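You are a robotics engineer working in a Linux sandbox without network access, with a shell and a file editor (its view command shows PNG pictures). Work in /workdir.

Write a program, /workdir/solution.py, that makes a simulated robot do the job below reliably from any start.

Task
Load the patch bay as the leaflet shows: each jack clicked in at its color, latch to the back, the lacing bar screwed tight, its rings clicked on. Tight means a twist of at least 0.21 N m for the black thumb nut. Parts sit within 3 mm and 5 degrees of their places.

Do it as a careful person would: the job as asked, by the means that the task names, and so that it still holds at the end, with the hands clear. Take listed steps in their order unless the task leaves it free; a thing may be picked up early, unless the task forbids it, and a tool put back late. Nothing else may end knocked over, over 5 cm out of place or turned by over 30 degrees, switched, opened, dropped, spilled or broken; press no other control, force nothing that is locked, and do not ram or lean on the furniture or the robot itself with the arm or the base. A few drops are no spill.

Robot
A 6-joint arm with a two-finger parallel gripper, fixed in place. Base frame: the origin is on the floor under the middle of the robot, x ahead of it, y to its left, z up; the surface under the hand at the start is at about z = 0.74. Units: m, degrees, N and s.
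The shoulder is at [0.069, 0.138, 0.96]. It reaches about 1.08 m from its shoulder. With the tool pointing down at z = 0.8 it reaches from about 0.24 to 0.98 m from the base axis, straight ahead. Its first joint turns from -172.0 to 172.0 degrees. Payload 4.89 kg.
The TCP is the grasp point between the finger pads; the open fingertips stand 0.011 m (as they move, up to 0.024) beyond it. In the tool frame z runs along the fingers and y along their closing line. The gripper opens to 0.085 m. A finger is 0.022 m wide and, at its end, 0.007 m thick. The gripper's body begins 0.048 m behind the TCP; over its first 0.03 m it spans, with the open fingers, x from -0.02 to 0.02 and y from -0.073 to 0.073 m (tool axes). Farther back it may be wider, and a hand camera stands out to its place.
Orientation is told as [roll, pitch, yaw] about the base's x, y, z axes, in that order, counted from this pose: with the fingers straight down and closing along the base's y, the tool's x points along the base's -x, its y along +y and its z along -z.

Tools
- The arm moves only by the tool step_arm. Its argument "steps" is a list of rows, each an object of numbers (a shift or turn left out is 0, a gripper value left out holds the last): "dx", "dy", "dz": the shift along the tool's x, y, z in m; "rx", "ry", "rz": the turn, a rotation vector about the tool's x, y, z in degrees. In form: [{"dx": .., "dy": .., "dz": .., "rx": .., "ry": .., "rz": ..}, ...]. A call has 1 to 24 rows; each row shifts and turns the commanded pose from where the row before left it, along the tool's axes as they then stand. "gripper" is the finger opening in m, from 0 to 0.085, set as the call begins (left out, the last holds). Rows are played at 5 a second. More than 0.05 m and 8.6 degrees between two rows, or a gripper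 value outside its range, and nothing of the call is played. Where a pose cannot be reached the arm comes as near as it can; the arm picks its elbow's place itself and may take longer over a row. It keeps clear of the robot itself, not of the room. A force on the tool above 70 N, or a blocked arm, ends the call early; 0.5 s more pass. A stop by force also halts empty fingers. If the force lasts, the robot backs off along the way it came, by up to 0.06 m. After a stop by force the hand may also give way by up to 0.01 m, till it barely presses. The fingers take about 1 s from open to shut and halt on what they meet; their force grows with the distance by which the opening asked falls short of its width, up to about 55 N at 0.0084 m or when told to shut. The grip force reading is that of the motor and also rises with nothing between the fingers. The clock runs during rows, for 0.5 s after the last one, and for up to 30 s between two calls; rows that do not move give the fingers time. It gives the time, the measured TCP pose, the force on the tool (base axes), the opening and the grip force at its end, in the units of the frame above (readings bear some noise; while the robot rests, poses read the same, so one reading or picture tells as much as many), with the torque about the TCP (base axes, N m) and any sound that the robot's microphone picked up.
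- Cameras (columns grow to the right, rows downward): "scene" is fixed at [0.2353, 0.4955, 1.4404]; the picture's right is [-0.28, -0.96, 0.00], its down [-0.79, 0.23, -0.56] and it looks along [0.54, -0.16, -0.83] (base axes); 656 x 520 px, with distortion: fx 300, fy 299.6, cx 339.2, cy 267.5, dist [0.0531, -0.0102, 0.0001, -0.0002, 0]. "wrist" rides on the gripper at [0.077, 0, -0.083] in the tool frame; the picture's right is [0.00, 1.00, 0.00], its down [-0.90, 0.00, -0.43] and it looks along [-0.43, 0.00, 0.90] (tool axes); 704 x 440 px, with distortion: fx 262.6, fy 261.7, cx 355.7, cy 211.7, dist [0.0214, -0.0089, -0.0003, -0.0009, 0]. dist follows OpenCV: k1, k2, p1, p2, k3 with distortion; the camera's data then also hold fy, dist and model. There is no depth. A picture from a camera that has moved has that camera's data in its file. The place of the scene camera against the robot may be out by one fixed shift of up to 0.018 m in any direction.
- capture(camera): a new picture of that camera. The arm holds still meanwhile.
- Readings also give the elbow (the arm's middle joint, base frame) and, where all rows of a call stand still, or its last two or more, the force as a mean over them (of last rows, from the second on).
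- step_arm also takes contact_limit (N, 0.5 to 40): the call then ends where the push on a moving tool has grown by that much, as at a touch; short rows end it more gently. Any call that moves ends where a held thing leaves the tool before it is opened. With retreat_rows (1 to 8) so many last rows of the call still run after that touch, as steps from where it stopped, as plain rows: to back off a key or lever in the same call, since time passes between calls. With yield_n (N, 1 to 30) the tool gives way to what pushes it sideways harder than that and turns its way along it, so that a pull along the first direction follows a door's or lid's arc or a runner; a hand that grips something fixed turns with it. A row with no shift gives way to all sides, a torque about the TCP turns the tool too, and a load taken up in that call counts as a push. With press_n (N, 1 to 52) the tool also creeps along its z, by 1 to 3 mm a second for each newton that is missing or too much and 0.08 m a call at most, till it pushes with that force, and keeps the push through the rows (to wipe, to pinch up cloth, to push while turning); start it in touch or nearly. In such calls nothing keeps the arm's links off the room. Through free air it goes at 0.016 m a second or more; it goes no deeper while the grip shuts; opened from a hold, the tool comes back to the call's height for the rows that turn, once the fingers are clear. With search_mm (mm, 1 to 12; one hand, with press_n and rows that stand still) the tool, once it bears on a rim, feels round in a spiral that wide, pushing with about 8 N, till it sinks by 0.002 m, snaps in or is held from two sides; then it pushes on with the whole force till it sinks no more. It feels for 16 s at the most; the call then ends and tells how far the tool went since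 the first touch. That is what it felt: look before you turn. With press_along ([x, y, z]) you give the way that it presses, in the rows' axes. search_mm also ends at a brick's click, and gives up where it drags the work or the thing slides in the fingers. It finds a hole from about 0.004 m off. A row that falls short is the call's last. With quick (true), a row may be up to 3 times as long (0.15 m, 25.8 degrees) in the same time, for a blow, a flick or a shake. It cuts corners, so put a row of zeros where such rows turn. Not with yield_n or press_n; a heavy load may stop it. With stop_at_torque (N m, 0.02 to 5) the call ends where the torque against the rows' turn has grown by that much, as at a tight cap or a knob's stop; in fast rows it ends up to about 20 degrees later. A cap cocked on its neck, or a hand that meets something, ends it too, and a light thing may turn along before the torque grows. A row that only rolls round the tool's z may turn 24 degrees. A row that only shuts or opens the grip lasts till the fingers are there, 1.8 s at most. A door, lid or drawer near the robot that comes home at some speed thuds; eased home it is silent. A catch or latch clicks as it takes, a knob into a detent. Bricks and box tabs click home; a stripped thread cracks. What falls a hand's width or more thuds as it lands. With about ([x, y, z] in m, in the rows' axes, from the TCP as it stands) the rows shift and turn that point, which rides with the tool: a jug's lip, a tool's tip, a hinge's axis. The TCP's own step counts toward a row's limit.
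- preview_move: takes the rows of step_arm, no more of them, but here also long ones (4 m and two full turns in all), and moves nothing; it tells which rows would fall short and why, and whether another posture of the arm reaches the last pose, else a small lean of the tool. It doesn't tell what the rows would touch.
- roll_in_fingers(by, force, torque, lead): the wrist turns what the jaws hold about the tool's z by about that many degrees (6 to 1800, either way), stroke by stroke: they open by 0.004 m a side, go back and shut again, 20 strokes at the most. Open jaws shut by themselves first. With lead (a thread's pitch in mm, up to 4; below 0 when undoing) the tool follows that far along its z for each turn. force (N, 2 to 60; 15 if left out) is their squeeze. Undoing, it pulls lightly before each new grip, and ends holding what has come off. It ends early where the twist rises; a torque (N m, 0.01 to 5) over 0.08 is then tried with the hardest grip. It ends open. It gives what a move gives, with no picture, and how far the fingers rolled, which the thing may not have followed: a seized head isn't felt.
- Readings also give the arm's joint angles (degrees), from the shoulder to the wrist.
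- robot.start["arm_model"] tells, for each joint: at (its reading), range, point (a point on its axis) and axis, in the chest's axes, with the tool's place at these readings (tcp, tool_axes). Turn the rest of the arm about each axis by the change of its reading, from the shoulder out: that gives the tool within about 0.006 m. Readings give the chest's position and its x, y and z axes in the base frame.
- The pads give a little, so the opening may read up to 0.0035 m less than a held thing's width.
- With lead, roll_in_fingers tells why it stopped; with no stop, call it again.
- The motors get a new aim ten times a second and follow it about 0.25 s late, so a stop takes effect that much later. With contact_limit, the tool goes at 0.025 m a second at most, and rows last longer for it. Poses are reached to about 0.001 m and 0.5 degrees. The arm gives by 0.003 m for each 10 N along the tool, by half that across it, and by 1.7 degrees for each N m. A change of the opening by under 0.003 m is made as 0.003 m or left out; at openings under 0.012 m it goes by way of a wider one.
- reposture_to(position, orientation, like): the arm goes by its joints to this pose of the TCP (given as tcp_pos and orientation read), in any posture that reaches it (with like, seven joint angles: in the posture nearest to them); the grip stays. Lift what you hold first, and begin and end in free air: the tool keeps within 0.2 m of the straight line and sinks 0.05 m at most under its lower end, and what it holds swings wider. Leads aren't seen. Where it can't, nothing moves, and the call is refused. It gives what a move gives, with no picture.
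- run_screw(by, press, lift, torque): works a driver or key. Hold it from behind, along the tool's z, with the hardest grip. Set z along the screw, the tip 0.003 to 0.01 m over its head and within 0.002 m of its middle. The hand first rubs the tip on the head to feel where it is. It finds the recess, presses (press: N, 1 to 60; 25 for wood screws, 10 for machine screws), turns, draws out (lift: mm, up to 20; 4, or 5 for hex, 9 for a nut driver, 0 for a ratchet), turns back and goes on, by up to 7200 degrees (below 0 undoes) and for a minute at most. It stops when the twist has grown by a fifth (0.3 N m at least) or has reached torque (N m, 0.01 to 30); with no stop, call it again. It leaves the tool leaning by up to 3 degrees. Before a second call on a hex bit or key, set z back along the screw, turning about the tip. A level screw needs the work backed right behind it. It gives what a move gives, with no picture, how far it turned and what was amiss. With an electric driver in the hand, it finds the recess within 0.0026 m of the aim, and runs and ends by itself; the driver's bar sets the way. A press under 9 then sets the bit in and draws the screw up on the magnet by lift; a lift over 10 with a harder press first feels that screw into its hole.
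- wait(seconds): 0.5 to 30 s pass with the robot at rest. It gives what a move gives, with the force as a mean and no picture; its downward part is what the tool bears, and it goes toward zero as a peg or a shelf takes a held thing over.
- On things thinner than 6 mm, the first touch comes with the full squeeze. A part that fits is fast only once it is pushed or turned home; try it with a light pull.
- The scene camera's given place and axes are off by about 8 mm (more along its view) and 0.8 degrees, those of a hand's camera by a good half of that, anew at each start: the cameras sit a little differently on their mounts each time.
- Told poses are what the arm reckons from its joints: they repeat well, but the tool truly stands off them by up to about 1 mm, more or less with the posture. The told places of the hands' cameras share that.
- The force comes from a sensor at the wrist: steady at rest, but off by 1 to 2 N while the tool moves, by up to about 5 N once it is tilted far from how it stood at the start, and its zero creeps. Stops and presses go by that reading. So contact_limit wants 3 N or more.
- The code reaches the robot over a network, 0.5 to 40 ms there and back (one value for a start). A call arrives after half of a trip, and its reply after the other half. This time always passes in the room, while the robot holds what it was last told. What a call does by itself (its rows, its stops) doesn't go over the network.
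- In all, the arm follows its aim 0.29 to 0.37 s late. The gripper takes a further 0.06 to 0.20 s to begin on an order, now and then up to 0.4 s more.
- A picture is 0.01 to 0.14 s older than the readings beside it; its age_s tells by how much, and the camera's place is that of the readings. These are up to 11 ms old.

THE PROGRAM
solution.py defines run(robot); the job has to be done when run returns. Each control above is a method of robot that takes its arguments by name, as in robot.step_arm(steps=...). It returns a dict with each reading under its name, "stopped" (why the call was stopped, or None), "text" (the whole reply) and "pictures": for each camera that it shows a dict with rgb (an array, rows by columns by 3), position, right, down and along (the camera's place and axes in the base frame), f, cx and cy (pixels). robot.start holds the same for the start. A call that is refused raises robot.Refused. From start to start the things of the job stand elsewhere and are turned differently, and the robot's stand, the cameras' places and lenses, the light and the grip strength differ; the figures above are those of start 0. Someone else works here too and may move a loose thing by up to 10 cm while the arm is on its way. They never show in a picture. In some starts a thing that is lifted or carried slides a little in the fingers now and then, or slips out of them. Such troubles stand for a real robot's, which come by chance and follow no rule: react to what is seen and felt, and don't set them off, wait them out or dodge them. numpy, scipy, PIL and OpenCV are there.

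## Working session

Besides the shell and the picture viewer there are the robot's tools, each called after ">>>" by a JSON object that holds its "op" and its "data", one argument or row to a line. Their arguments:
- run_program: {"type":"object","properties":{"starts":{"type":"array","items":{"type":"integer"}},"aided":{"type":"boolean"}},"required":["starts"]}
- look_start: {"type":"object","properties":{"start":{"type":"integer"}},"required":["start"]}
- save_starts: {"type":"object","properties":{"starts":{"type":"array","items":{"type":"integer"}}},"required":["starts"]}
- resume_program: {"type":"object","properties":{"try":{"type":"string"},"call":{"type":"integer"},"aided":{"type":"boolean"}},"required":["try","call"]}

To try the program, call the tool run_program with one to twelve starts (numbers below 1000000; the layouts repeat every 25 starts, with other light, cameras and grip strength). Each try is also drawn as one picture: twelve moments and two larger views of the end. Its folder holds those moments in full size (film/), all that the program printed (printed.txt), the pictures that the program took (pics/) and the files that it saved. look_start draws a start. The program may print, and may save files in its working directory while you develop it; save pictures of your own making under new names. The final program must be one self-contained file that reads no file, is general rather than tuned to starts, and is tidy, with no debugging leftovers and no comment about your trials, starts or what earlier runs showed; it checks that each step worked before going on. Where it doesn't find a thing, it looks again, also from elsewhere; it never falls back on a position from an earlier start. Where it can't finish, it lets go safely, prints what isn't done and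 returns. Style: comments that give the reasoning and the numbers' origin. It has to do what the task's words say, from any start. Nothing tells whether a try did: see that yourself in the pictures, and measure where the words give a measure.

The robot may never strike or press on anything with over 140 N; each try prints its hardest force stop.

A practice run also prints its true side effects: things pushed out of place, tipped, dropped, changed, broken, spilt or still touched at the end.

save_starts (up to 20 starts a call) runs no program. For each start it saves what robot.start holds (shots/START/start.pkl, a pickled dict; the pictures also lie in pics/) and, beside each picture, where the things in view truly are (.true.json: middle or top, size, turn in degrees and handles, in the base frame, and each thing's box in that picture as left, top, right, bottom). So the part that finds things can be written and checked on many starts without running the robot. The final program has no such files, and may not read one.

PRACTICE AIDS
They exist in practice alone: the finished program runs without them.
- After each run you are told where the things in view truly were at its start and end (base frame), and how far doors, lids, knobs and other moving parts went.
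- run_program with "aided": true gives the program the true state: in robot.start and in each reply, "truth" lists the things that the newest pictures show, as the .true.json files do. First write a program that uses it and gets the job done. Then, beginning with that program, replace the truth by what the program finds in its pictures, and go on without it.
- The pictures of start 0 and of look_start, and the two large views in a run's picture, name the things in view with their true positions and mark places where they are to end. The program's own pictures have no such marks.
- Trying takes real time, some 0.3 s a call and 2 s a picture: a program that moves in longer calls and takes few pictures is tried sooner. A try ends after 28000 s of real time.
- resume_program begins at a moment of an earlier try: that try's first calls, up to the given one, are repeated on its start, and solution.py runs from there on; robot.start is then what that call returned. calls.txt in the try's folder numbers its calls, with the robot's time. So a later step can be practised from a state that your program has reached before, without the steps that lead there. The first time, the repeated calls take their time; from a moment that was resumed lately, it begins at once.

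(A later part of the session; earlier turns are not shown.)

View /workdir/v/a.png

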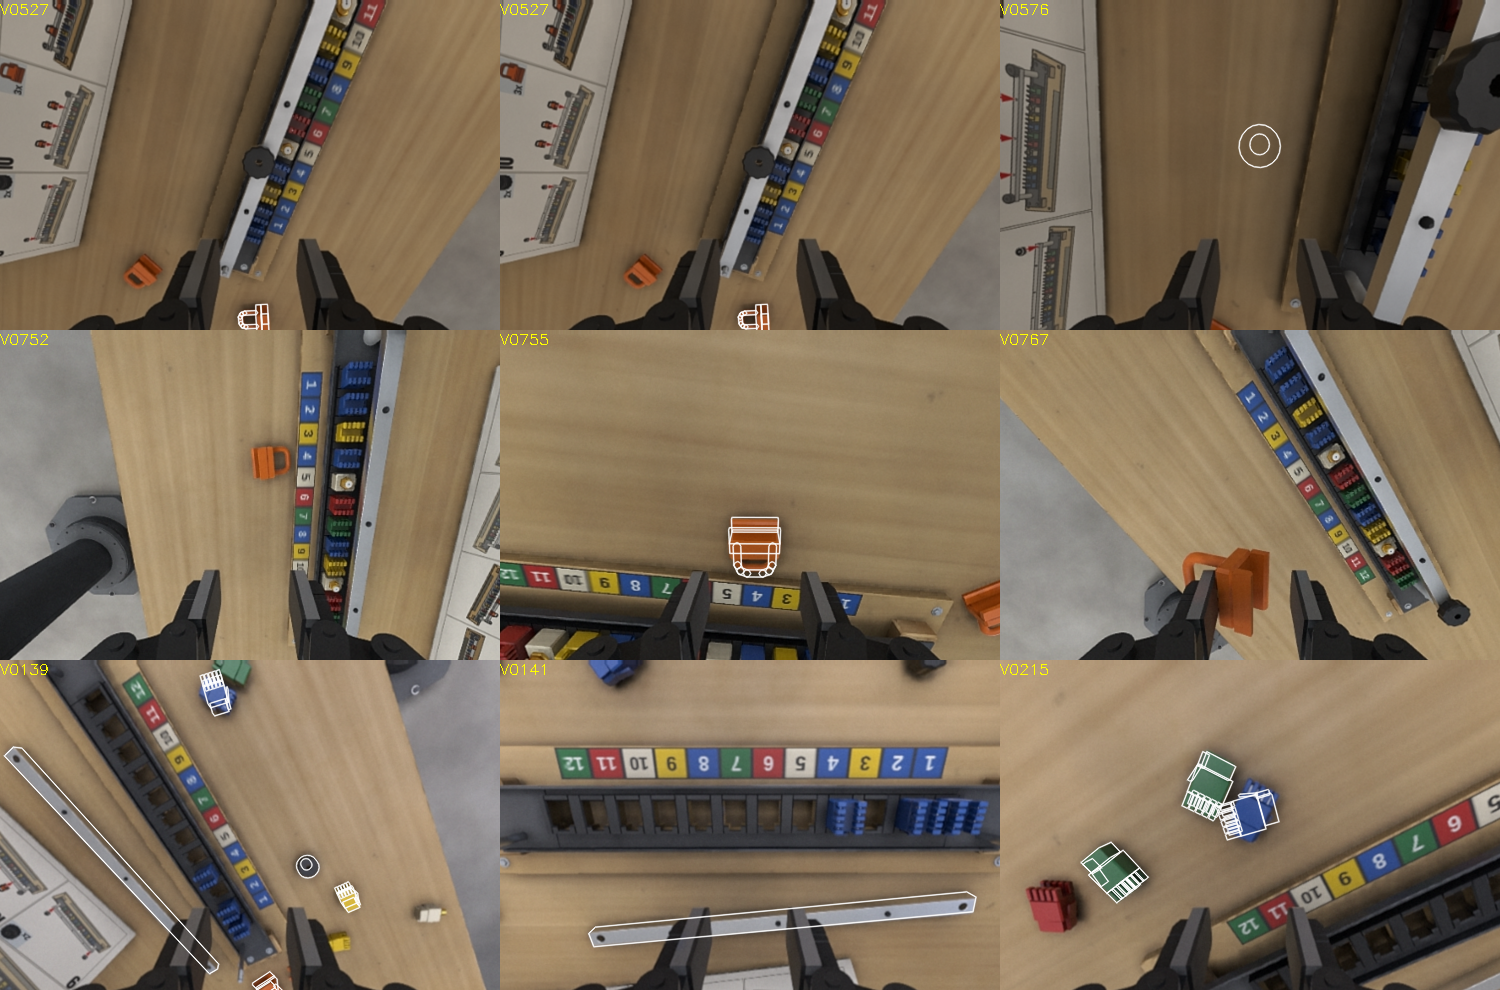

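```bash
cd /workdir && echo '{}' > cfg.json && ls && wc -l src/*.py main.py && cat src/p1_geometry.py src/p2_arm.py
```

```text
__pycache__
ba.py
base0.py
build.sh
cal0.npy
cal0.py
cfg.json
crop.py
dev.py
devrun.py
diffs.py
e.py
geo.py
he0.npy
kin0.py
lg.py
main.py
main_old.py
meas.py
mont.py
off.py
pics
runs
shots
show.py
solution.py
src
start0
stats.py
sub.py
t1.py
t10.py
t11.py
t12.py
t13.py
t14.py
t15.py
t16.py
t17.py
t18.py
t19.py
t2.py
t20.py
t21.py
t22.py
t23.py
t24.py
t25.py
t3.py
t4.py
t5.py
t6.py
t7.py
t8.py
t9.py
v
x_tip.py
   261 src/p1_geometry.py
   186 src/p2_arm.py
   153 src/p3_view.py
   305 src/p4_find.py
   381 src/p5_bench.py
   524 src/p6_job.py
  1810 main.py
  3620 total
"""Loads the patch bay: twelve jacks, two spacers, the lacing bar, two thumb nuts, three rings.

Outline
  1. Find the panel with the wrist camera, and calibrate that camera on the panel's colour strip.
  2. Survey the table. Parts are told apart by colour and posed by fitting their outlines.
  3. Work through the leaflet's steps in their order. A part that lies on its side is taken with
     the hand tilted, stood up on a free spot and taken again from above. It is then lowered till
     it touches, felt into place, and checked by sound, depth and a picture.

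Lengths are in mm, angles in degrees and forces in N. Sizes of parts, panel and hand were measured
in rectified wrist pictures and by touching with the fingertips; no place is assumed.
"""
import itertools
import math
from dataclasses import dataclass
from functools import lru_cache

import cv2
import numpy as np
from scipy.optimize import least_squares
from scipy.spatial.transform import Rotation


# ------------------------------------------------------------------------------------ geometry

X, Y, UP = np.eye(3)


class Trouble(Exception):
    """A step did not work out; whoever catches this looks again and retries."""


class Missing(Exception):
    """A step cannot be done at all."""


def turn(axis, angle):
    return cv2.Rodrigues(np.radians(angle) * np.asarray(axis, float))[0]


def heading(angle):
    return np.array([math.cos(math.radians(angle)), math.sin(math.radians(angle)), 0.0])


def bearing(vector):
    return math.degrees(math.atan2(vector[1], vector[0]))


def wrap(angle):
    return (angle + 180) % 360 - 180


def ramp(value, zero, one):
    return np.clip((value - zero) / (one - zero), 0, 1)


def level_distance(a, b):
    return math.hypot(a[0] - b[0], a[1] - b[1])


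class Frame:
    """A rigid placement. frame @ frame chains two; frame @ points maps points out of the frame."""

    def __init__(self, axes=np.eye(3), origin=(0, 0, 0)):
        self.axes, self.origin = np.array(axes, float), np.array(origin, float)

    def __matmul__(self, other):
        if isinstance(other, Frame):
            return Frame(self.axes @ other.axes, self @ other.origin)
        return np.asarray(other, float) @ self.axes.T + self.origin

    def inverse(self):
        return Frame(self.axes.T, -self.origin @ self.axes)

    def moved(self, shift):
        return Frame(self.axes, self.origin + shift)

    def turned(self, axis, angle, about):
        rotation = turn(axis, angle)
        return Frame(rotation @ self.axes, rotation @ (self.origin - about) + about)

    @property
    def yaw(self):
        return bearing(self.axes[:, 1]) - 90


# A pose of the hand is (x, y, z, yaw, pitch, roll). The camera rides on the side opposite to the
# yaw's heading; a positive pitch lifts it, a negative one lowers it.

def pose_at(place, yaw, pitch=0, roll=0):
    return np.r_[place[:3], yaw, pitch, roll]


def tool_axes(yaw, pitch, roll=0):
    return turn(UP, yaw) @ turn(Y, pitch) @ turn(X, roll) @ np.diag([-1.0, 1.0, -1.0])


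def tool_frame(pose):
    return Frame(tool_axes(*pose[3:]), pose[:3])


def shifted(pose, shift):
    return np.r_[pose[:3] + shift, pose[3:]]


def at_height(pose, height):
    return np.r_[pose[:2], height, pose[3:]]


def backed(pose, distance):
    """The pose drawn back along the fingers."""
    return shifted(pose, -distance * tool_frame(pose).axes[:, 2])


def between(poses, step, angle):
    """Poses along straight legs through the given ones, at most a step or an angle apart."""
    dense = []
    for a, b in zip(poses, poses[1:]):
        legs = max(np.linalg.norm((b - a)[:3]) / step, np.linalg.norm((b - a)[3:]) / angle)
        dense.extend(np.linspace(a, b, max(1, math.ceil(legs - 1e-6)) + 1)[1:])
    return dense


def box(xs, ys, zs):
    """Corners of a box; a single number stands for that much to either side."""
    spans = [(-s, s) if np.isscalar(s) else s for s in (xs, ys, zs)]
    return np.array(list(itertools.product(*spans)), float)


def distances(solid, points):
    """How far points lie from a box that is given as (frame, corners); below 0 inside it."""
    frame, corners = solid
    local = frame.inverse() @ points
    beyond = np.maximum(corners[0] - local, local - corners[-1])
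    return np.linalg.norm(np.maximum(beyond, 0), axis=-1) + np.minimum(beyond.max(-1), 0)


def drum(radius, zs):
    return np.array([radius * heading(a) + z * UP for a in range(0, 360, 18) for z in zs])


def tube(points, radius):
    """Convex lengths of a round wire that is bent through points of the x-z plane."""
    ball = radius * np.array([turn(Y, a) @ heading(b) for a in range(0, 180, 45)
                              for b in range(0, 360, 45)])
    ends = [ball + (x, 0, z) for x, z in points]
    return [np.vstack(pair) for pair in zip(ends, ends[1:])]


# --------------------------------------------------------------------------------------- parts

@dataclass(eq=False)
class Shape:
    """A part as it stands when fitted: origin under its foot, z up, y to the panel's back."""
    pieces: list      # convex solids that make up its outline
    rests: list       # how it can lie on the table, as turns from upright; the usual ways first
    usual: int        # how many of those are usual, the others come from falls
    period: int       # turn about z after which it looks the same; 0 for round parts
    waist: float      # height along z at which it is taken when it lies
    tip: float        # height of the fingertips when it is held upright
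    brass: tuple = ()     # which of the pieces are of brass

    def __post_init__(self):
        self.points = np.vstack(self.pieces)
        self.low, self.high = self.points.min(0), self.points.max(0)
        self.middle = (self.low + self.high) / 2
        self.corners = box(*zip(self.low, self.high))
        self.lattice = np.array(list(itertools.product(     # its box as points, to test for room
            *(np.linspace(a, b, 2 + int((b - a) / 10)) for a, b in zip(self.low, self.high)))))


UPRIGHT, INVERTED = np.eye(3), turn(X, 180)
ON_SIDE = [turn(Y, 90), turn(Y, -90)]
ON_BACK = turn(X, 90)
ON_LATCH = turn(X, -83)     # rib and latch tip bear, which leaves the jack 7 degrees off level

NOSE = [box(7.3, 8, (0, 8.5)), box(3.7, (8, 10.7), (1, 9)),
        np.vstack([box(3.7, (9.7, 10.7), (8, 8)), box(3.7, (11.7, 12.9), (18.5, 18.5))])]
TEETH = [box(xs, (y - 1.5, y + 1.5), (24, 32.5))
         for xs in ((-8.4, -5), (5, 8.4)) for y in np.arange(-2, 3) * 4.1]
BARREL = [drum(6, (25.5, 28)), drum(4.5, (28, 36.5)), drum(3.8, (36.4, 36.5))]
LOOP = [(-13, 18), (-13, 34), (-11, 39), (-6, 41.2), (6, 41.2), (11, 39), (13, 34), (13, 18)]

# With a jack seated, fingertips 10 mm over its foot would bear on the panel; 13 mm leaves room.
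JACK = Shape(NOSE + [box(8.4, 9.8, (8.5, 24))] + TEETH,
             ON_SIDE + [UPRIGHT, ON_BACK, ON_LATCH, INVERTED], 3, 360, waist=14, tip=13)
COUPLER = Shape(NOSE + [box(8.4, 9.8, (8.5, 25.5))] + BARREL,
                ON_SIDE + [UPRIGHT, ON_BACK, ON_LATCH], 3, 360, waist=14, tip=13, brass=(4, 5))
RING = Shape([box(17, (-12, -7.8), (0, 10)), box(17, (7.8, 12), (0, 10)), box(17, 11.8, (10, 17.5))]
             + tube(LOOP, 2.8), [ON_BACK, UPRIGHT, ON_SIDE[0]], 2, 180, waist=9.5, tip=10)
SPACER = Shape([drum(7.5, (0, 42))], [UPRIGHT, ON_BACK], 1, 0, waist=21, tip=20)
NUT = Shape([drum(13, (7, 18)), drum(6.5, (0, 7))], [UPRIGHT, INVERTED, ON_BACK], 1, 0,
            waist=8, tip=5, brass=(1,))
BAR = Shape([box(178, 7.5, (0, 11))], [UPRIGHT], 1, 180, waist=0, tip=2)

# name: shape, colour class, how many there are
KINDS = {
    "blue": (JACK, "blue", 4), "yellow": (JACK, "yellow", 2), "cream": (COUPLER, "pale", 2),
    "red": (JACK, "red", 2), "green": (JACK, "green", 2), "spacer": (SPACER, "pale", 2),
    "bar": (BAR, "pale", 1), "nut": (NUT, "dark", 2), "ring": (RING, "orange", 3),
}
JACK_ORDER = ("blue", "yellow", "cream", "red", "green")    # the leaflet's steps 2 to 6


@dataclass(eq=False)
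class Part:
    name: str
    frame: Frame
    coarseness: float = math.inf    # of the view that it was found in
    placed: bool = False            # the hand has put it there, so its heading is known
    astray: bool = False            # it has fallen on or against the panel, and may lie anyhow

    @property
    def shape(self):
        return KINDS[self.name][0]

    @property
    def middle(self):
        return self.frame @ self.shape.middle

    @property
    def points(self):
        return self.frame @ self.shape.points

    @property
    def solid(self):
        return self.frame, self.shape.corners

    @property
    def uprightness(self):
        """1 standing, 0 lying, -1 upside down."""
        return round(self.frame.axes[2, 2])


def resting(shape, axes, place, floor):
    """The frame of a part with these axes whose middle is over a place and which bears on floor."""
    origin = np.r_[place[:2] - (axes @ shape.middle)[:2], floor - (shape.points @ axes[2]).min()]
    return Frame(axes, origin)


# The panel's frame: origin on the table under the middle of the colour strip, x from port 1 to
# port 12, y to the back.
PITCH = 24
CELLS = (np.arange(12) - 5.5) * PITCH
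STRIP_TOP, STRIP_DEPTH = 11.9, 22
PORT_Y, PORT_RIM, JACK_SEAT = 33, 39, 31
PLATE_TOP = 32
STUDS, STUD_Y, STUD_TIP = (-168, 168), 50.1, 96
BAR_SEAT = PLATE_TOP + SPACER.high[2]
BAR_TOP = BAR_SEAT + BAR.high[2]
PIPS = (-100, 0, 100)
RING_SEAT = BAR_TOP - 9
BOARD = box(219, (-12, 88), (0, 12))
PLATE = box(201, (13, 61), (12, 38))
STRIP = box(6 * PITCH, STRIP_DEPTH / 2, (STRIP_TOP, STRIP_TOP))
CELL = box(PITCH / 2, STRIP_DEPTH / 2, (STRIP_TOP, STRIP_TOP))
STUD_BOXES = [box((x - 3, x + 3), (STUD_Y - 3, STUD_Y + 3), (PLATE_TOP, STUD_TIP)) for x in STUDS]

# The leaflet is an A3 sheet on a folded stand. Its frame lies in the middle of the lower edge.
LEAFLET_HALF = 210
LEAFLET = (Frame(turn(X, -31)), box(LEAFLET_HALF + 5, (-3, 120), (0, 310)))


# ----------------------------------------------------------------------------------------- arm

PAD_HALF = 11     # half the width of a finger
PIVOT = 35        # a held part's foot is about this far beyond the TCP


def fingertip(opening):
    """How far the fingertips stand beyond the TCP; the linkage swings them out as they shut."""
    return float(np.interp(opening, (0, 20, 40, 60, 85), (23.1, 23.5, 21.8, 18.2, 10)))


@lru_cache(maxsize=None)
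def hand_model(opening):
    """The hand as balls (x, y, z, radius) in the tool frame; the fingers as bare points."""
    tip, gap = fingertip(opening), opening / 2
    balls = []
    for side in (-1, 1):
        # Distance from the tip and thickness there: a finger thickens behind its pad.
        for back, thick in ((0, 7), (4, 7), (8, 11), (14, 12), (20, 13), (26, 14), (32, 16)):
            balls += [(x, side * (gap + y), tip - back, 0) for x in np.linspace(-11, 11, 5)
                      for y in ((0, thick / 2, thick) if back == 0 else (0, thick))]
        knuckle, elbow = np.array([gap + 14, tip - 46]), np.array([51 + opening / 8, -52])
        for y, z in np.linspace(knuckle, elbow, 4):
            balls += [(x, side * y, z, 14) for x in (-7, 7)]
        balls += [(0, side * 45, -75, 22), (-42, side * 10, -98, 22), (-42, side * 10, -118, 22),
                  (78, side * 4, -85, 17), (86, side * 4, -102, 19)]    # link, plug box, camera
    balls += [(0, 0, -84, 38), (0, 0, -115, 42), (55, 0, -115, 22), (0, 0, -150, 48),
              (0, 0, -195, 50)]
    return np.array([(x, y, z, r and r + 3) for x, y, z, r in balls])   # 3 mm for the rough fit


class Arm:
    """Moves the hand through poses, and knows what the joints can reach."""

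    def __init__(self, robot):
        self.robot, self.reply = robot, robot.start
        self.opening = 1000 * self.reply["width"]
        self.aim = self.measured      # rows count from the commanded pose, which is never told
        self.adopt()
        self.camera = self.aim.inverse() @ (1000 * np.array(self.reply["pictures"]["wrist"]["position"]))
        model = self.reply["arm_model"]
        at = 1000 * np.array(model["point"])[[0, 1, 3, 4, 5, 6]]
        across = np.array(model["axis"][1])
        tcp = 1000 * np.array(model["tcp"])
        wrist = np.r_[tcp[:2], at[4, 2]]      # the model is given with the tool pointing down

        def span(a, b):
            return np.linalg.norm(np.cross(b - a, across))

        self.shoulder = at[0] + 1000 * np.array(self.reply["chest position"])
        self.sideways = (wrist - at[0]) @ across
        self.upper, self.fore = span(at[1], at[2]), span(at[2], at[3])
        self.wrist_link, self.hand_length = span(at[3], wrist), wrist[2] - tcp[2]
        # The elbow stays 8 degrees short of straight, and 20 short of its folded stop.
        self.longest, self.shortest = (np.linalg.norm(self.upper * X + self.fore * heading(bend))
                                       for bend in (8, 143))
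        self.roll_limit = model["range"][6][1] - 4

    @property
    def measured(self):
        axes = Rotation.from_euler("xyz", self.reply["orientation"], degrees=True).as_matrix()
        return Frame(axes @ tool_axes(0, 0), 1000 * np.array(self.reply["tcp_pos"]))

    @property
    def width(self):
        return 1000 * self.reply["width"]

    def azimuth(self, place):
        return bearing(place[:3] - self.shoulder)

    def radius(self, place):
        return level_distance(place, self.shoulder)

    def unwound(self, pose):
        """The same pose, with its yaw in the turn that the last joint can take."""
        centre = self.azimuth(pose) - 10
        return np.r_[pose[:3], centre + wrap(pose[3] - centre), pose[4:]]

    def around(self, radius, azimuth, height, *angles):
        return at_height(pose_at(self.shoulder + radius * heading(azimuth), *angles), height)

    def swing(self, a, b):
        """Poses from one to another along an arc round the shoulder, which the arm can follow."""
        ends = [np.r_[self.radius(pose), self.azimuth(pose), pose[2:]] for pose in (a, b)]
        return [self.around(*p) for p in np.linspace(*ends, 2 + int(abs(ends[0][1] - ends[1][1]) / 20))]

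    def wrist(self, tool):
        """From the shoulder: the wrist's middle, its first joint and the forearm's end."""
        middle = tool.origin - self.hand_length * tool.axes[:, 2] - self.shoulder
        skew = math.asin(self.sideways / max(math.hypot(*middle[:2]), self.sideways))
        across = heading(bearing(middle) - math.degrees(skew) + 90)
        inward = np.cross(across, tool.axes[:, 2])
        joint = middle + self.wrist_link * inward / np.linalg.norm(inward)
        return middle, joint, joint - self.sideways * across

    def lean(self, pose):
        """By how much the hand has to lean outwards for the arm to reach a pose."""
        excess = np.linalg.norm(self.wrist(tool_frame(pose))[2]) - self.longest
        return max(0, math.degrees(excess / (self.hand_length + PIVOT)))

    def frame(self, pose):
        """The tool's frame for a pose. At full stretch a lean of 1 degree gains 25 mm of height."""
        tool = tool_frame(pose)
        return tool.turned(heading(self.azimuth(pose) - 90), min(self.lean(pose), 3),
                           tool @ (PIVOT * UP))

    def links(self, pose):
        """Balls round wrist and forearm at a pose (elbow up), or None if it is out of reach."""
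        tool = self.frame(pose)
        middle, joint, end = self.wrist(tool)
        span, swing, inward = np.linalg.norm(end), bearing(end), (joint - middle) @ tool.axes
        roll = swing - pose[3] + wrap(-bearing(inward) - swing + pose[3])
        if not self.shortest < span < self.longest + 1 or abs(roll) > self.roll_limit:
            return None
        rise = math.asin(end[2] / span) + math.acos(
            (span ** 2 + self.upper ** 2 - self.fore ** 2) / (2 * span * self.upper))
        elbow = self.upper * (math.cos(rise) * heading(swing) + math.sin(rise) * UP)
        centres = np.vstack([middle, joint, (joint + end) / 2, np.linspace(end, elbow, 6)[:4]])
        return np.c_[centres + self.shoulder, np.full(len(centres), 65)]

    def call(self, rows, aim=None, **options):
        """Plays rows that end in an aim, and keeps that aim in step with the readings."""
        self.reply = self.robot.step_arm(steps=rows, **options)
        self.aim = aim or self.aim
        now = self.measured
        shift = now.origin - self.aim.origin
        twist = Rotation.from_matrix(now.axes @ self.aim.axes.T).as_rotvec(degrees=True)
        # The arm sticks within about 0.7 mm and 0.4 degrees of its aim: only more than that
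        # shows that the controller has moved the aim.
        stopped = self.reply["stopped"] or "press_n" in options
        shift *= 1 if np.linalg.norm(shift) > 1.5 else (0.5, 0.5, 1) if stopped else 0.25
        twist *= 1 if np.linalg.norm(twist) > 0.8 else 0.25
        self.aim = Frame(turn(twist, 1) @ self.aim.axes, self.aim.origin + shift)
        return self.reply

    def move(self, *poses, step=44, angle=7.5, settle=1, **options):
        """Goes straight through the poses. Tells whether a touch ended the move."""
        dense = between([self.pose, *poses], step, angle)
        dense += dense[-1:] * settle
        while dense:
            batch, dense, rows, aim = dense[:24], dense[24:], [], self.aim
            for frame in map(self.frame, batch):
                row, aim = aim.inverse() @ frame, frame
                values = np.r_[row.origin / 1000,
                               Rotation.from_matrix(row.axes).as_rotvec(degrees=True)]
                rows.append(dict(zip(("dx", "dy", "dz", "rx", "ry", "rz"), values.tolist())))
            stopped = self.call(rows, aim, **options)["stopped"]
            self.pose = batch[-1]
            if stopped or np.linalg.norm(self.measured.origin - self.pose[:3]) > 8:
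                self.adopt()
                if stopped and ("force on the tool changed" in stopped or "torque grew" in stopped):
                    return True
                raise Trouble(f"the move ended early ({stopped or 'it fell short'})")
        return False

    def adopt(self):
        """Takes the place where the hand has ended up as the pose to go on from."""
        joints = self.reply["joint angles"]
        rough = joints[0] - joints[6]       # tells which full turn the yaw is in
        roll, pitch, yaw = Rotation.from_matrix(self.aim.axes @ tool_axes(0, 0)).as_euler("xyz", True)
        self.pose = pose_at(self.aim.origin, rough + wrap(yaw - rough), pitch, roll)

    def feel(self, pose, force):
        """Goes slowly to a pose, and stops at a touch of that force."""
        return self.move(pose, step=5 if force > 4 else 2.5, contact_limit=force)

    def press(self, force, rows=3, **options):
        """Presses along the fingers where the hand stands. Tells whether a click was heard."""
        self.call([{}] * rows, press_n=force, **options)
        self.adopt()
        return any(word in str(self.reply.get("heard")) for word in ("snap", "click"))

    def roll(self, angle, lead=0, **options):
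        """Turns clockwise about the fingers, sinking by a thread's lead. Tells whether it jammed."""
        count = math.ceil(abs(angle) / 20)
        end = self.aim @ Frame(turn(UP, angle), lead * angle / 360 * UP)
        self.call([{"rz": angle / count, "dz": lead * angle / count / 360e3}] * count, end, **options)
        self.adopt()
        return "torque grew" in (self.reply["stopped"] or "")

    def grip(self, opening):
        self.call([{}], gripper=opening / 1000)
        self.opening = round(self.width)
        return self.width
```

```bash
cd /workdir && cat src/p3_view.py src/p4_find.py
```

```text
# ------------------------------------------------------------------------------------ pictures

# Colours are judged by log(R/G) and log(B/G) relative to the table's wood, which takes out the
# light, the camera's cast and the shadows. In that plane each plastic lies along a ray from the
# wood: the ray's direction and tolerance, and how far out a pixel is surely of that colour.
HUES = {"red": (15, 27, 0.32), "orange": (-47, 29, 0.32), "yellow": (-94, 17, 0.30),
        "green": (193, 40, 0.28), "blue": (120, 24, 0.58)}
GREY = heading(118)[:2]     # white, cream, metal and black lie on blue's ray, at 0.1 to 0.4


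def log_colour(rgb, floor=1):
    logs = np.log(cv2.GaussianBlur(np.float32(rgb), (0, 0), 0.6) + floor)
    return logs[..., ::2] - logs[..., 1:2], logs.mean(2)


def wood_colour(views):
    """The wood's chroma: the warmest of the large, even areas in the pictures."""
    chroma = np.vstack([log_colour(v.rgb)[0][v.clear & (v.rgb.min(2) > 40)] for v in views])
    counts, reds, blues = np.histogram2d(*chroma.T, bins=100, range=[(-1, 1), (-1, 1)])
    counts = cv2.blur(counts, (5, 5)) * 25 / len(chroma)
    peaks = np.argwhere((counts > 0.06) & (counts == cv2.dilate(counts, np.ones((7, 7)))))
    i, j = max(peaks, key=lambda peak: peak[0] - peak[1])
    return np.median(chroma[np.abs(chroma - (reds[i], blues[j])).max(1) < 0.07], axis=0)


def grown(mask, pixels):
    size = 2 * int(pixels) + 1
    return cv2.dilate(np.float32(mask), cv2.getStructuringElement(cv2.MORPH_ELLIPSE, (size, size)))


def peak(scores):
    """The best score of a map, and its place (column, row) to a fraction of a cell."""
    _, best, _, (col, row) = cv2.minMaxLoc(scores)
    place = np.array([col, row], float)
    for k, (line, i) in enumerate(((scores[row], col), (scores[:, col], row))):
        if 0 < i < len(line) - 1:
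            place[k] += (line[i - 1] - line[i + 1]) / (2 * (line[i - 1] + line[i + 1]) - 4 * best - 1e-9)
    return best, place


class View:
    """One wrist picture, freed of the lens's distortion, with the camera's place."""

    def __init__(self, picture, tool, opening, mount):
        self.lens = np.array([[picture["f"], 0, picture["cx"]],
                              [0, picture.get("fy", picture["f"]), picture["cy"]], [0, 0, 1]])
        self.size = picture["rgb"].shape[1::-1]
        maps = cv2.initUndistortRectifyMap(self.lens, np.array(picture.get("dist", [0.0] * 5)),
                                           None, self.lens, self.size, cv2.CV_32FC1)
        self.rgb = cv2.remap(picture["rgb"], *maps, cv2.INTER_CUBIC,
                             borderMode=cv2.BORDER_REPLICATE)
        self.told = Frame(np.transpose([picture[k] for k in ("right", "down", "along")]),
                          1000 * np.array(picture["position"]))
        self.tool, self.opening = tool, opening
        self.set_mount(mount)

    def set_mount(self, mount):
        """Applies the camera's offset from its told place, and marks what the hand hides."""
        self.camera = self.told @ mount
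        tip, gap = fingertip(self.opening), self.opening / 2
        edge = [(PAD_HALF + 6, tip + 8), (PAD_HALF, tip), (-PAD_HALF, tip), (-PAD_HALF, tip - 30)]
        slot = self.project(self.tool @ ([(x, 1 - gap, z) for x, z in edge]
                                         + [(x, gap - 1, z) for x, z in edge[::-1]]))
        self.rows = int(slot[[1, -2], 1].min()) - 5
        clear = np.zeros(self.size[::-1], np.uint8)
        clear[:self.rows] = 1       # the rows above the fingertips, and the slot between the fingers
        self.clear = cv2.fillPoly(clear, [np.int32(np.round(slot))], 1) > 0

    def project(self, points, camera=None):
        camera = camera or self.camera
        rays = (np.asarray(points, float) - camera.origin) @ camera.axes @ self.lens.T
        return rays[..., :2] / np.maximum(rays[..., 2:], 1)

    def on_plane(self, pixel, height):
        ray = self.camera.axes @ np.linalg.solve(self.lens, np.r_[pixel, 1])
        return self.camera.origin + ray * (height - self.camera.origin[2]) / min(ray[2], -1e-3)

    def pixel_size(self, point):
        return max((point - self.camera.origin) @ self.camera.axes[:, 2], 1) / self.lens[0, 0]

    def shows(self, points):
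        """Whether all the points lie in the part of the picture that the hand leaves free."""
        pixels = np.int32(np.clip(self.project(points), -1, 1e4)).reshape(-1, 2)
        return bool((pixels > 2).all() and (pixels < np.array(self.size) - 2).all()
                    and self.clear[pixels[:, 1], pixels[:, 0]].all())

    def coarseness(self, point):
        """How poorly the view tells a place on the table: far off and slanting is poor."""
        sight = self.camera.origin - point
        return (sight @ sight) / max(sight[2], 1) / self.lens[0, 0]

    def covered(self, solids, margin=2):
        """The pixels that these convex solids cover, with a margin of some pixels."""
        mask = np.zeros(self.size[::-1], np.uint8)
        for solid in solids:
            # What reaches behind the camera is cut off 20 mm in front of it.
            depths = (solid - self.camera.origin) @ self.camera.axes[:, 2] - 20
            front, back = np.flatnonzero(depths > 0), np.flatnonzero(depths <= 0)
            cuts = [solid[i] + (solid[j] - solid[i]) * depths[i] / (depths[i] - depths[j])
                    for i in front for j in back]
            if len(front):
                pixels = np.round(self.project(np.vstack([solid[front], *cuts])))
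                cv2.fillConvexPoly(mask, cv2.convexHull(np.int32(pixels)), 1)
        return grown(mask, margin) > 0

    def flatten(self, image, frame, half, cell):
        """An image as it falls on a frame's x-y plane: columns along x and rows along y."""
        xs, ys = (np.arange(-round(h / cell), round(h / cell) + 1) * cell for h in half)
        pixels = self.project(frame @ np.dstack([*np.meshgrid(xs, ys), np.zeros((len(ys), len(xs)))]))
        return cv2.remap(np.float32(image), np.float32(np.clip(pixels, -9, 9999)), None,
                         cv2.INTER_LINEAR)

    def sort_colours(self, wood):
        """Gives each pixel its share, 0 to 1, of each colour class."""
        balanced = self.rgb * np.float32(np.exp([-wood[0], 0, -wood[1]]))
        # The floor of 6 grey levels keeps the grain in dark places from passing for colour.
        chroma, light = log_colour(balanced, floor=6)
        near = self.clear & (np.abs(chroma).max(2) < 0.07)

        def local_wood(values):     # sheen and shade change slowly across the table
            small = [cv2.GaussianBlur(cv2.resize(np.float32(v), None, fx=1 / 8, fy=1 / 8,
                                                 interpolation=cv2.INTER_AREA), (0, 0), 4)
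                     for v in (values * near, near)]
            overall = np.median(values[near]) if near.any() else np.median(values)
            return cv2.resize((small[0] + 0.01 * overall) / (small[1] + 0.01), self.size)

        if near.sum() > 2000:
            chroma = chroma - np.dstack([local_wood(chroma[..., k]) for k in (0, 1)])
        light = light - local_wood(light)
        strength = np.linalg.norm(chroma, axis=2)
        hue = np.degrees(np.arctan2(chroma[..., 1], chroma[..., 0]))
        shares = {}
        for name, (direction, tolerance, sure) in HUES.items():
            own = strength * (np.abs(wrap(hue - direction)) < tolerance)
            core = grown(own * (own > sure), 2)
            # An edge pixel mixes plastic and wood, so its colour is set against its neighbours'.
            shares[name] = (core > 0) * np.minimum(own / (0.75 * np.clip(core, sure, 0.9)), 1)
        plain = grown(sum(shares.values()) > 0.5, 1) == 0
        # A nut's sheen reaches 0.47 below the wood's log brightness, a spacer's shade 0.3.
        grey, darkness = chroma @ GREY * plain, ramp(-light, 0.28, 0.48)
        shares["pale"] = ramp(grey / np.clip(grown(grey, 2), 0.16, 0.35), 0.2, 0.8) * (1 - darkness)
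        shares["dark"] = np.maximum(ramp(grey, 0.035, 0.13) * darkness,
                                    ramp(-light, 0.65, 1.05) * plain)
        shares["wood"] = np.clip(1 - sum(shares.values()), 0, 1)
        shares["white"] = shares["pale"] * ramp(light, -0.2, -0.05)     # unlike the plate's sheen
        shares["brass"] = shares["yellow"] + shares["orange"]
        self.shares = {name: np.float16(share) for name, share in shares.items()}

    def share(self, *names):
        """These classes' share of each pixel that the hand leaves free."""
        return sum(np.float32(self.shares[name]) for name in names) * self.clear


# ---------------------------------------------------------------------- finding the fixed things

def best_layout(view, plane, zones, reach, angles, cell):
    """Slides and turns a layout over a level plane; gives its best score and its frame there.

    A zone is (map, weight, x, y, length, depth): the map's mean over that rectangle counts with
    that weight.
    """
    extent = max(math.hypot(abs(x) + dx / 2, abs(y) + dy / 2) for _, _, x, y, dx, dy in zones)
    maps = {id(z[0]): z[0] for z in zones}
    maps = {k: view.flatten(m, plane, (reach + extent,) * 2, cell) for k, m in maps.items()}
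    size, inner = next(iter(maps.values())).shape, round(reach / cell)
    middle, results = size[0] // 2, []
    for angle in angles:
        warp = cv2.getRotationMatrix2D((middle, middle), angle, 1)
        turned = {k: cv2.warpAffine(m, warp, size) for k, m in maps.items()}
        total = 0
        for image, weight, x, y, length, depth in zones:
            mean = cv2.blur(turned[id(image)], (int(length / cell) | 1, int(depth / cell) | 1))
            total = total + weight * cv2.getRectSubPix(mean, (2 * inner + 1,) * 2,
                                                       (middle + x / cell, middle + y / cell))
        score, place = peak(total)
        axes = turn(UP, angle)
        results.append((score, plane @ Frame(axes, axes @ np.r_[(place - inner) * cell, 0])))
    return max(results, key=lambda result: result[0])


def strip_colours(view, panel):
    """The kind of jack that each cell asks for; None unless those are the jacks that there are."""
    names = []
    for x in CELLS:
        plane = panel @ Frame(origin=(x, 0, STRIP_TOP))
        names.append(max(JACK_ORDER, key=lambda name: view.flatten(
            view.shares[KINDS[name][1]], plane, (8, 7), 1).mean()))
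    return names if all(names.count(name) == KINDS[name][2] for name in JACK_ORDER) else None


def spot_panel(view, floor):
    """The panel's rough frame, by its look: a coloured strip with a dark plate behind it."""
    colour = view.share("blue", "yellow", "red", "green")
    dark, wood = view.share("dark"), view.share("wood")
    zones = [(colour, 1, 0, 0, 288, 18), (wood, 0.6, 0, -24, 288, 14), (dark, 0.5, 0, 37, 280, 24),
             (wood, 0.4, -160, 0, 24, 14), (wood, 0.4, 160, 0, 24, 14)]
    plane = Frame(origin=view.on_plane((view.size[0] / 2, view.rows / 2), floor + STRIP_TOP))
    _, frame = best_layout(view, plane, zones, 330, range(0, 360, 5), 5)
    _, frame = best_layout(view, frame, zones, 30, np.arange(-5, 5.5), 2)
    panel = frame.moved(-STRIP_TOP * UP)
    return panel if view.shows(panel @ STRIP) and strip_colours(view, panel) else None


FINE = 0.3      # mm per pixel of the flattened strip; a cell's pitch is a whole number of these


def strip_picture(view, panel):
    return view.flatten(view.rgb, panel @ Frame(origin=(0, 0, STRIP_TOP)), (165, 24), FINE)


def strip_marks(view, panel, sample, reach):
    """Where the sample's cells show in a view, as rows of (x on the strip, column, row)."""
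    flat, marks, slack = strip_picture(view, panel), [], round(reach / FINE)
    for x in CELLS:
        # The patch spans the cell with its number, and a little of the neighbours' colours.
        middle, size = np.array(flat.shape[1::-1]) // 2 + (round(x / FINE), 0), np.array([89, 65])
        patch = cv2.getRectSubPix(sample, size.tolist(), middle.tolist())
        around = cv2.getRectSubPix(flat, (size + 2 * slack).tolist(), middle.tolist())
        score, place = peak(cv2.matchTemplate(around, patch, cv2.TM_CCOEFF_NORMED))
        plane = panel @ Frame(origin=np.r_[(place - slack) * FINE + (x, 0), STRIP_TOP])
        if score > 0.8 and np.abs(place - slack).max() < slack and view.shows(plane @ box(13, 10, 0)):
            marks.append((x, *view.project(plane.origin)))
    return np.reshape(marks, (-1, 3))


def strip_offset(sample):
    """The strip's frame within the sample, by the dark borders round its cells."""
    smooth, steps = cv2.GaussianBlur(sample, (0, 0), 1.5), np.arange(-15, 16)
    # A border has two edges about 2 mm apart; the second blur melts them into one.
    dy, dx = (cv2.GaussianBlur(np.linalg.norm(slope, axis=2), (0, 0), 1.2 / FINE)
              for slope in np.gradient(smooth, axis=(0, 1)))
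    row, column = np.array(dx.shape) // 2
    side, end, half = (round(length / FINE) for length in (PITCH, STRIP_DEPTH / 2, 6 * PITCH))
    along = sum(dx[row - 25:row + 26, column + k * side + steps].sum(0) for k in range(-6, 7))
    shifts = []
    for first in (column - half, column):
        across = sum(dy[row + k * end + steps, first:first + half].sum(1) for k in (-1, 1))
        shifts.append((peak(np.add.outer(across, along))[1] - 15) * FINE)
    skew = bearing(shifts[1] - shifts[0] + (6 * PITCH, 0))
    return Frame(turn(UP, skew), np.r_[np.mean(shifts, axis=0), 0])


def calibrate(views, panel):
    """Fits the camera's mount and the panel's frame to views of the strip from several sides.

    The camera sits some 5 mm and 0.5 degrees off its told place, while the parts need 1 mm.
    """
    def frames(values):
        return (Frame(turn(values[:3], 1), values[3:6]),
                Frame(turn(UP, panel.yaw + values[6]), panel.origin + values[7:10]))

    def misses(values):
        mount, frame = frames(values)
        # The sample's scale is free, since it is only as true as the height it was made for.
        points = [frame @ (np.outer(m[:, 0] * (1 + values[10] / 150), X) + STRIP_TOP * UP) for m in marks]
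        return np.concatenate([(view.project(p, view.told @ mount) - m[:, 1:]).ravel()
                               for view, p, m in zip(views, points, marks)])

    def sample(shown):
        whole = [strip_picture(view, panel) for view in shown if view.shows(panel @ STRIP)]
        if not whole:
            raise Trouble("no view shows the whole colour strip")
        return np.median(whole, axis=0)

    # At first only the first view can serve as the sample, as the others don't yet agree with it.
    for shown, reach in ((views[:1], 11), (views, 6), (views, 3), (views, 3)):
        panel = panel @ strip_offset(sample(shown))
        cells = sample(shown)
        marks = [strip_marks(view, panel, cells, reach) for view in views]
        if sum(len(m) >= 6 for m in marks) < 5:
            raise Trouble("too few views show the colour strip")
        fit = least_squares(misses, np.zeros(11), loss="soft_l1", f_scale=0.4)
        mount, panel = frames(fit.x)
        for view in views:
            view.set_mount(mount)
    if np.median(np.abs(fit.fun)) > 0.3:        # a sound fit misses by 0.1 pixels
        raise Trouble("the views of the colour strip do not agree")
    return mount, panel @ strip_offset(sample(views))


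def table_edge(views, panel):
    """The table's outline: the hull of the patch of wood on which the panel stands."""
    cell, half = 10, 1100
    wood, seen = np.zeros((2, 2 * half // cell + 1, 2 * half // cell + 1))
    for view in views:
        # Slanting rays count for less: along them, the gap to the next table is hidden.
        offsets = np.mgrid[-half:half + 1:cell, -half:half + 1:cell][::-1].transpose(1, 2, 0)
        eye = panel.inverse() @ view.camera.origin
        steep = ramp(np.linalg.norm(offsets - eye[:2], axis=2) / eye[2], 1.7, 0.5)
        wood += steep * view.flatten(view.share("wood"), panel, (half, half), cell)
        seen += steep * view.flatten(view.clear, panel, (half, half), cell)
    solid = cv2.morphologyEx(np.uint8(wood > 0.6 * seen + 0.01), cv2.MORPH_OPEN, np.ones((5, 5)))
    _, labels = cv2.connectedComponents(solid)
    near = labels[half // cell - 30:half // cell + 30, half // cell - 30:half // cell + 30]
    if not near.any():
        raise Trouble("no table shows round the panel")
    cells = np.argwhere(labels == np.bincount(near[near > 0]).argmax())[:, ::-1] * cell - half
    return cv2.convexHull(np.float32((panel @ np.c_[cells, np.zeros(len(cells))])[:, :2]))


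def spot_leaflet(view, panel):
    """The leaflet's frame and a score, by the corners and the lower edge of its white sheet."""
    pale, wood = view.share("pale"), view.share("wood")
    zones = [(pale, 1, 0, 9, 400, 10), (wood, 1, 0, -9, 400, 10)]
    for side in (-1, 1):
        zones += [(pale, 0.25, side * (LEAFLET_HALF - 14), 10, 16, 12),
                  (wood, 0.25, side * (LEAFLET_HALF + 18), 6, 16, 12)]
    return best_layout(view, panel @ Frame(origin=(0, 240, 0)), zones, 260, range(-30, 31, 2), 4)


def spot_bar(view, plane, reach, angles):
    """The bar's frame and a score, by its look: a pale band with wood round it."""
    pale, wood = view.share("pale"), view.share("wood")
    zones = [(pale, 1, 0, 0, 350, 10)]
    for side in (-1, 1):
        zones += [(wood, 0.3, 0, side * 15, 350, 8), (wood, 0.2, side * 187, 0, 10, 10)]
    score, frame = best_layout(view, plane.moved(BAR.high[2] * UP), zones, reach, angles, 3)
    return score, frame.moved(-BAR.high[2] * UP)


def bar_dots(view, bar, xs, radius):
    """The middles of those dark dots on the bar's top that show within 6 mm of their places."""
    cell, reach, dots = 0.25, 6, []
    rim, inner = round((radius + 2.2) / cell), round(reach / cell)
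    dot = np.float32(ramp(np.hypot(*np.mgrid[-rim:rim + 1, -rim:rim + 1]) * cell, radius - 1, radius + 1))
    for x in xs:
        plane = bar @ Frame(origin=(x, 0, BAR.high[2]))
        flat = view.flatten(view.rgb[..., 2], plane, ((rim + inner) * cell,) * 2, cell)
        score, place = peak(cv2.matchTemplate(flat, dot, cv2.TM_CCOEFF_NORMED))
        if score > 0.6 and view.shows(plane @ box(radius + reach, radius + reach, 0)):
            dots.append(plane @ np.r_[(place - inner) * cell, 0])
    return dots


def pip_side(view, bar):
    """Which way along y the black pips stick out from a bar that lies on its side, by its sign."""
    contrast = 0
    for x, side in itertools.product(PIPS, (-1, 1)):
        plane = bar @ Frame(origin=(x, 8 * side, BAR.high[1]))
        line = view.flatten(log_colour(view.rgb)[1], plane, (12, 4), 1).mean(0)
        contrast += side * (np.median(line) - line.min())
    return contrast


# ---------------------------------------------------------------------- finding the loose parts

class Outline:
    """Compares a part's outline with the colours of a picture, in a window round a point."""

    def __init__(self, view, name, point, usable, doubt=0.15):
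        self.view, (self.shape, colour, _) = view, KINDS[name]
        self.grain = view.pixel_size(point)
        self.radius = np.linalg.norm(self.shape.high - self.shape.low) / 2
        corners = view.project(point + box(*[0.8 * self.radius + 6] * 3))
        self.corner = np.clip(corners.min(0), 0, np.array(view.size) - 8).astype(int)
        far = np.clip(corners.max(0), self.corner + 8, view.size).astype(int)
        window = np.s_[self.corner[1]:far[1], self.corner[0]:far[0]]
        own, brass = view.shares[colour][window], view.shares["brass"][window]
        layers = [np.minimum(own + brass, 1), brass] if self.shape.brass else [own]
        self.share = np.float32(np.dstack(layers))
        self.wood = np.float32(view.shares["wood"][window][..., None])
        # Only its own colours speak for the part and only wood against it. Anything else may be
        # its dark mouth, a shaded face or a thing in front of it, and counts little.
        known = np.minimum(self.share[..., :1] + self.wood, 1)
        self.share /= doubt + (1 - doubt) * known
        self.weight = np.float32((doubt + (1 - doubt) * known) * usable[window][..., None])
        self.splits = np.cumsum([len(piece) for piece in self.shape.pieces])[:-1]

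    def draw(self, frame, fine=4):
        """The part as it would show, drawn oversize and then shrunk for smooth edges."""
        shape, (rows, columns, layers) = self.shape, self.share.shape
        pixels = (self.view.project(frame @ shape.points) - self.corner + 0.5) * fine - 0.5
        pieces = np.split(np.int32(np.clip(pixels * 16, -1e6, 1e6)), self.splits)
        paints = [(255, 255 * (k in shape.brass)) for k in range(len(pieces))]
        # Brass sits on one end of a part, and is drawn last when that end faces the camera.
        facing = (frame.inverse() @ self.view.camera.origin - shape.middle)[2] \
            * (shape.pieces[-1].mean(0) - shape.middle)[2] > 0
        image = np.zeros((rows * fine, columns * fine, layers), np.uint8)
        for piece, paint in list(zip(pieces, paints))[::1 if facing else -1]:
            cv2.fillConvexPoly(image, cv2.convexHull(piece), paint, shift=4)
        image = cv2.resize(image, (columns, rows), interpolation=cv2.INTER_AREA)
        return cv2.GaussianBlur(np.float32(image) / 255, (0, 0), 0.7).reshape(self.share.shape)

    def misses(self, frame):
        return (np.sqrt(self.weight) * (self.draw(frame) - self.share)).ravel()

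    def cost(self, frame):
        """The area, in square mm, by which outline and colour disagree."""
        return float((self.misses(frame) ** 2).sum()) * self.grain ** 2

    def match(self, frame):
        """Overlap over union in and closely round the outline; 0 if most of it is hidden."""
        drawn = self.draw(frame)
        weight = self.weight * grown(drawn[..., 0] > 0.5, 1 + 3 / self.grain)[..., None]
        if (self.weight * drawn).sum() < 0.45 * drawn.sum() + 1:
            return 0.0
        weight = weight * (1, 0.5)[:drawn.shape[2]]     # bright brass can look just like wood
        return float((weight * np.minimum(drawn, self.share)).sum()
                     / (weight * np.maximum(drawn, self.share)).sum())

    def bare(self, frame):
        """Whether plain table shows over most of the outline, so that the part is not there."""
        drawn = self.draw(frame)[..., :1]
        return (drawn * self.weight * self.wood).sum() > 0.55 * drawn.sum() + 1

    def surrounded(self, frame):
        """The share of wood in a band round the outline."""
        drawn = self.draw(frame)[..., 0] > 0.5
        band = grown(drawn, 2 + 6 / self.grain) > grown(drawn, 1 + 2 / self.grain)
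        return float(self.wood[band].sum() / max(band.sum(), 1))

    def refine(self, frame, slides=(X, Y), spins=(UP,), others=()):
        """Gauss-Newton over these shifts and turns, with the outlines in other views if given."""
        def misses(start, units):
            trial = nudged(start, units)
            return np.concatenate([outline.misses(trial) for outline in (self, *others)])

        def nudged(start, units):       # a unit of each is about half a pixel
            for axis, amount in zip(spins, units[len(slides):]):
                start = start.turned(axis, amount * 45 * self.grain / self.radius,
                                     start @ self.shape.middle)
            return start.moved(0.5 * self.grain * units[:len(slides)] @ np.array(slides))

        # Turning a round part about its own axis changes nothing.
        spins = [axis for axis in spins if self.shape.period or abs(axis @ frame.axes[:, 2]) < 0.9]
        count = len(slides) + len(spins)
        for _ in range(10):
            slopes = np.array([misses(frame, u / 2) - misses(frame, -u / 2) for u in np.eye(count)])
            units = np.linalg.solve(slopes @ slopes.T + 0.3 * np.eye(count),
                                    -slopes @ misses(frame, np.zeros(count)))
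            frame = nudged(frame, np.clip(units, -4, 4))
            if np.abs(units).max() < 0.15:
                break
        return frame

    def search(self, point, floor):
        """Tries every way of lying and every heading near a point, and gives the best frame."""
        shape, view, slack = self.shape, self.view, round(9 / self.grain)
        gain = cv2.copyMakeBorder(self.weight * (2 * self.share - 1), *[slack] * 4, cv2.BORDER_CONSTANT)
        pixel, found = view.project(point), []
        for index, rest in enumerate(shape.rests):
            tries = []
            for angle in range(0, (shape.period or 1) if abs(rest[2, 2]) > 0.5 else 360, 12):
                frame = resting(shape, turn(UP, angle) @ rest, point, floor)
                middle = frame @ shape.middle
                drawn = self.draw(frame.moved(view.on_plane(pixel, middle[2]) - middle), 2)
                score, place = peak(cv2.matchTemplate(gain, drawn, cv2.TM_CCORR))
                tries.append((score, angle, frame.moved(view.on_plane(pixel + place - slack, middle[2]) - middle)))
            tries.sort(key=lambda t: -t[0])
            # An outline also fits fairly well end for end, so the best other heading is kept too.
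            rival = [t for t in tries if abs(wrap(t[1] - tries[0][1])) > 50][:1]
            # The ways of lying that come only from a fall have to fit better, the more so from afar.
            extra = 12 * self.grain ** 3 * (index >= shape.usual)
            found += [(extra - score * self.grain ** 2, extra, frame) for score, _, frame in tries[:1] + rival]
        fits = [(extra, self.refine(frame)) for _, extra, frame in sorted(found, key=lambda f: f[0])[:4]]
        return min(fits, key=lambda fit: fit[0] + self.cost(fit[1]))[1]
```

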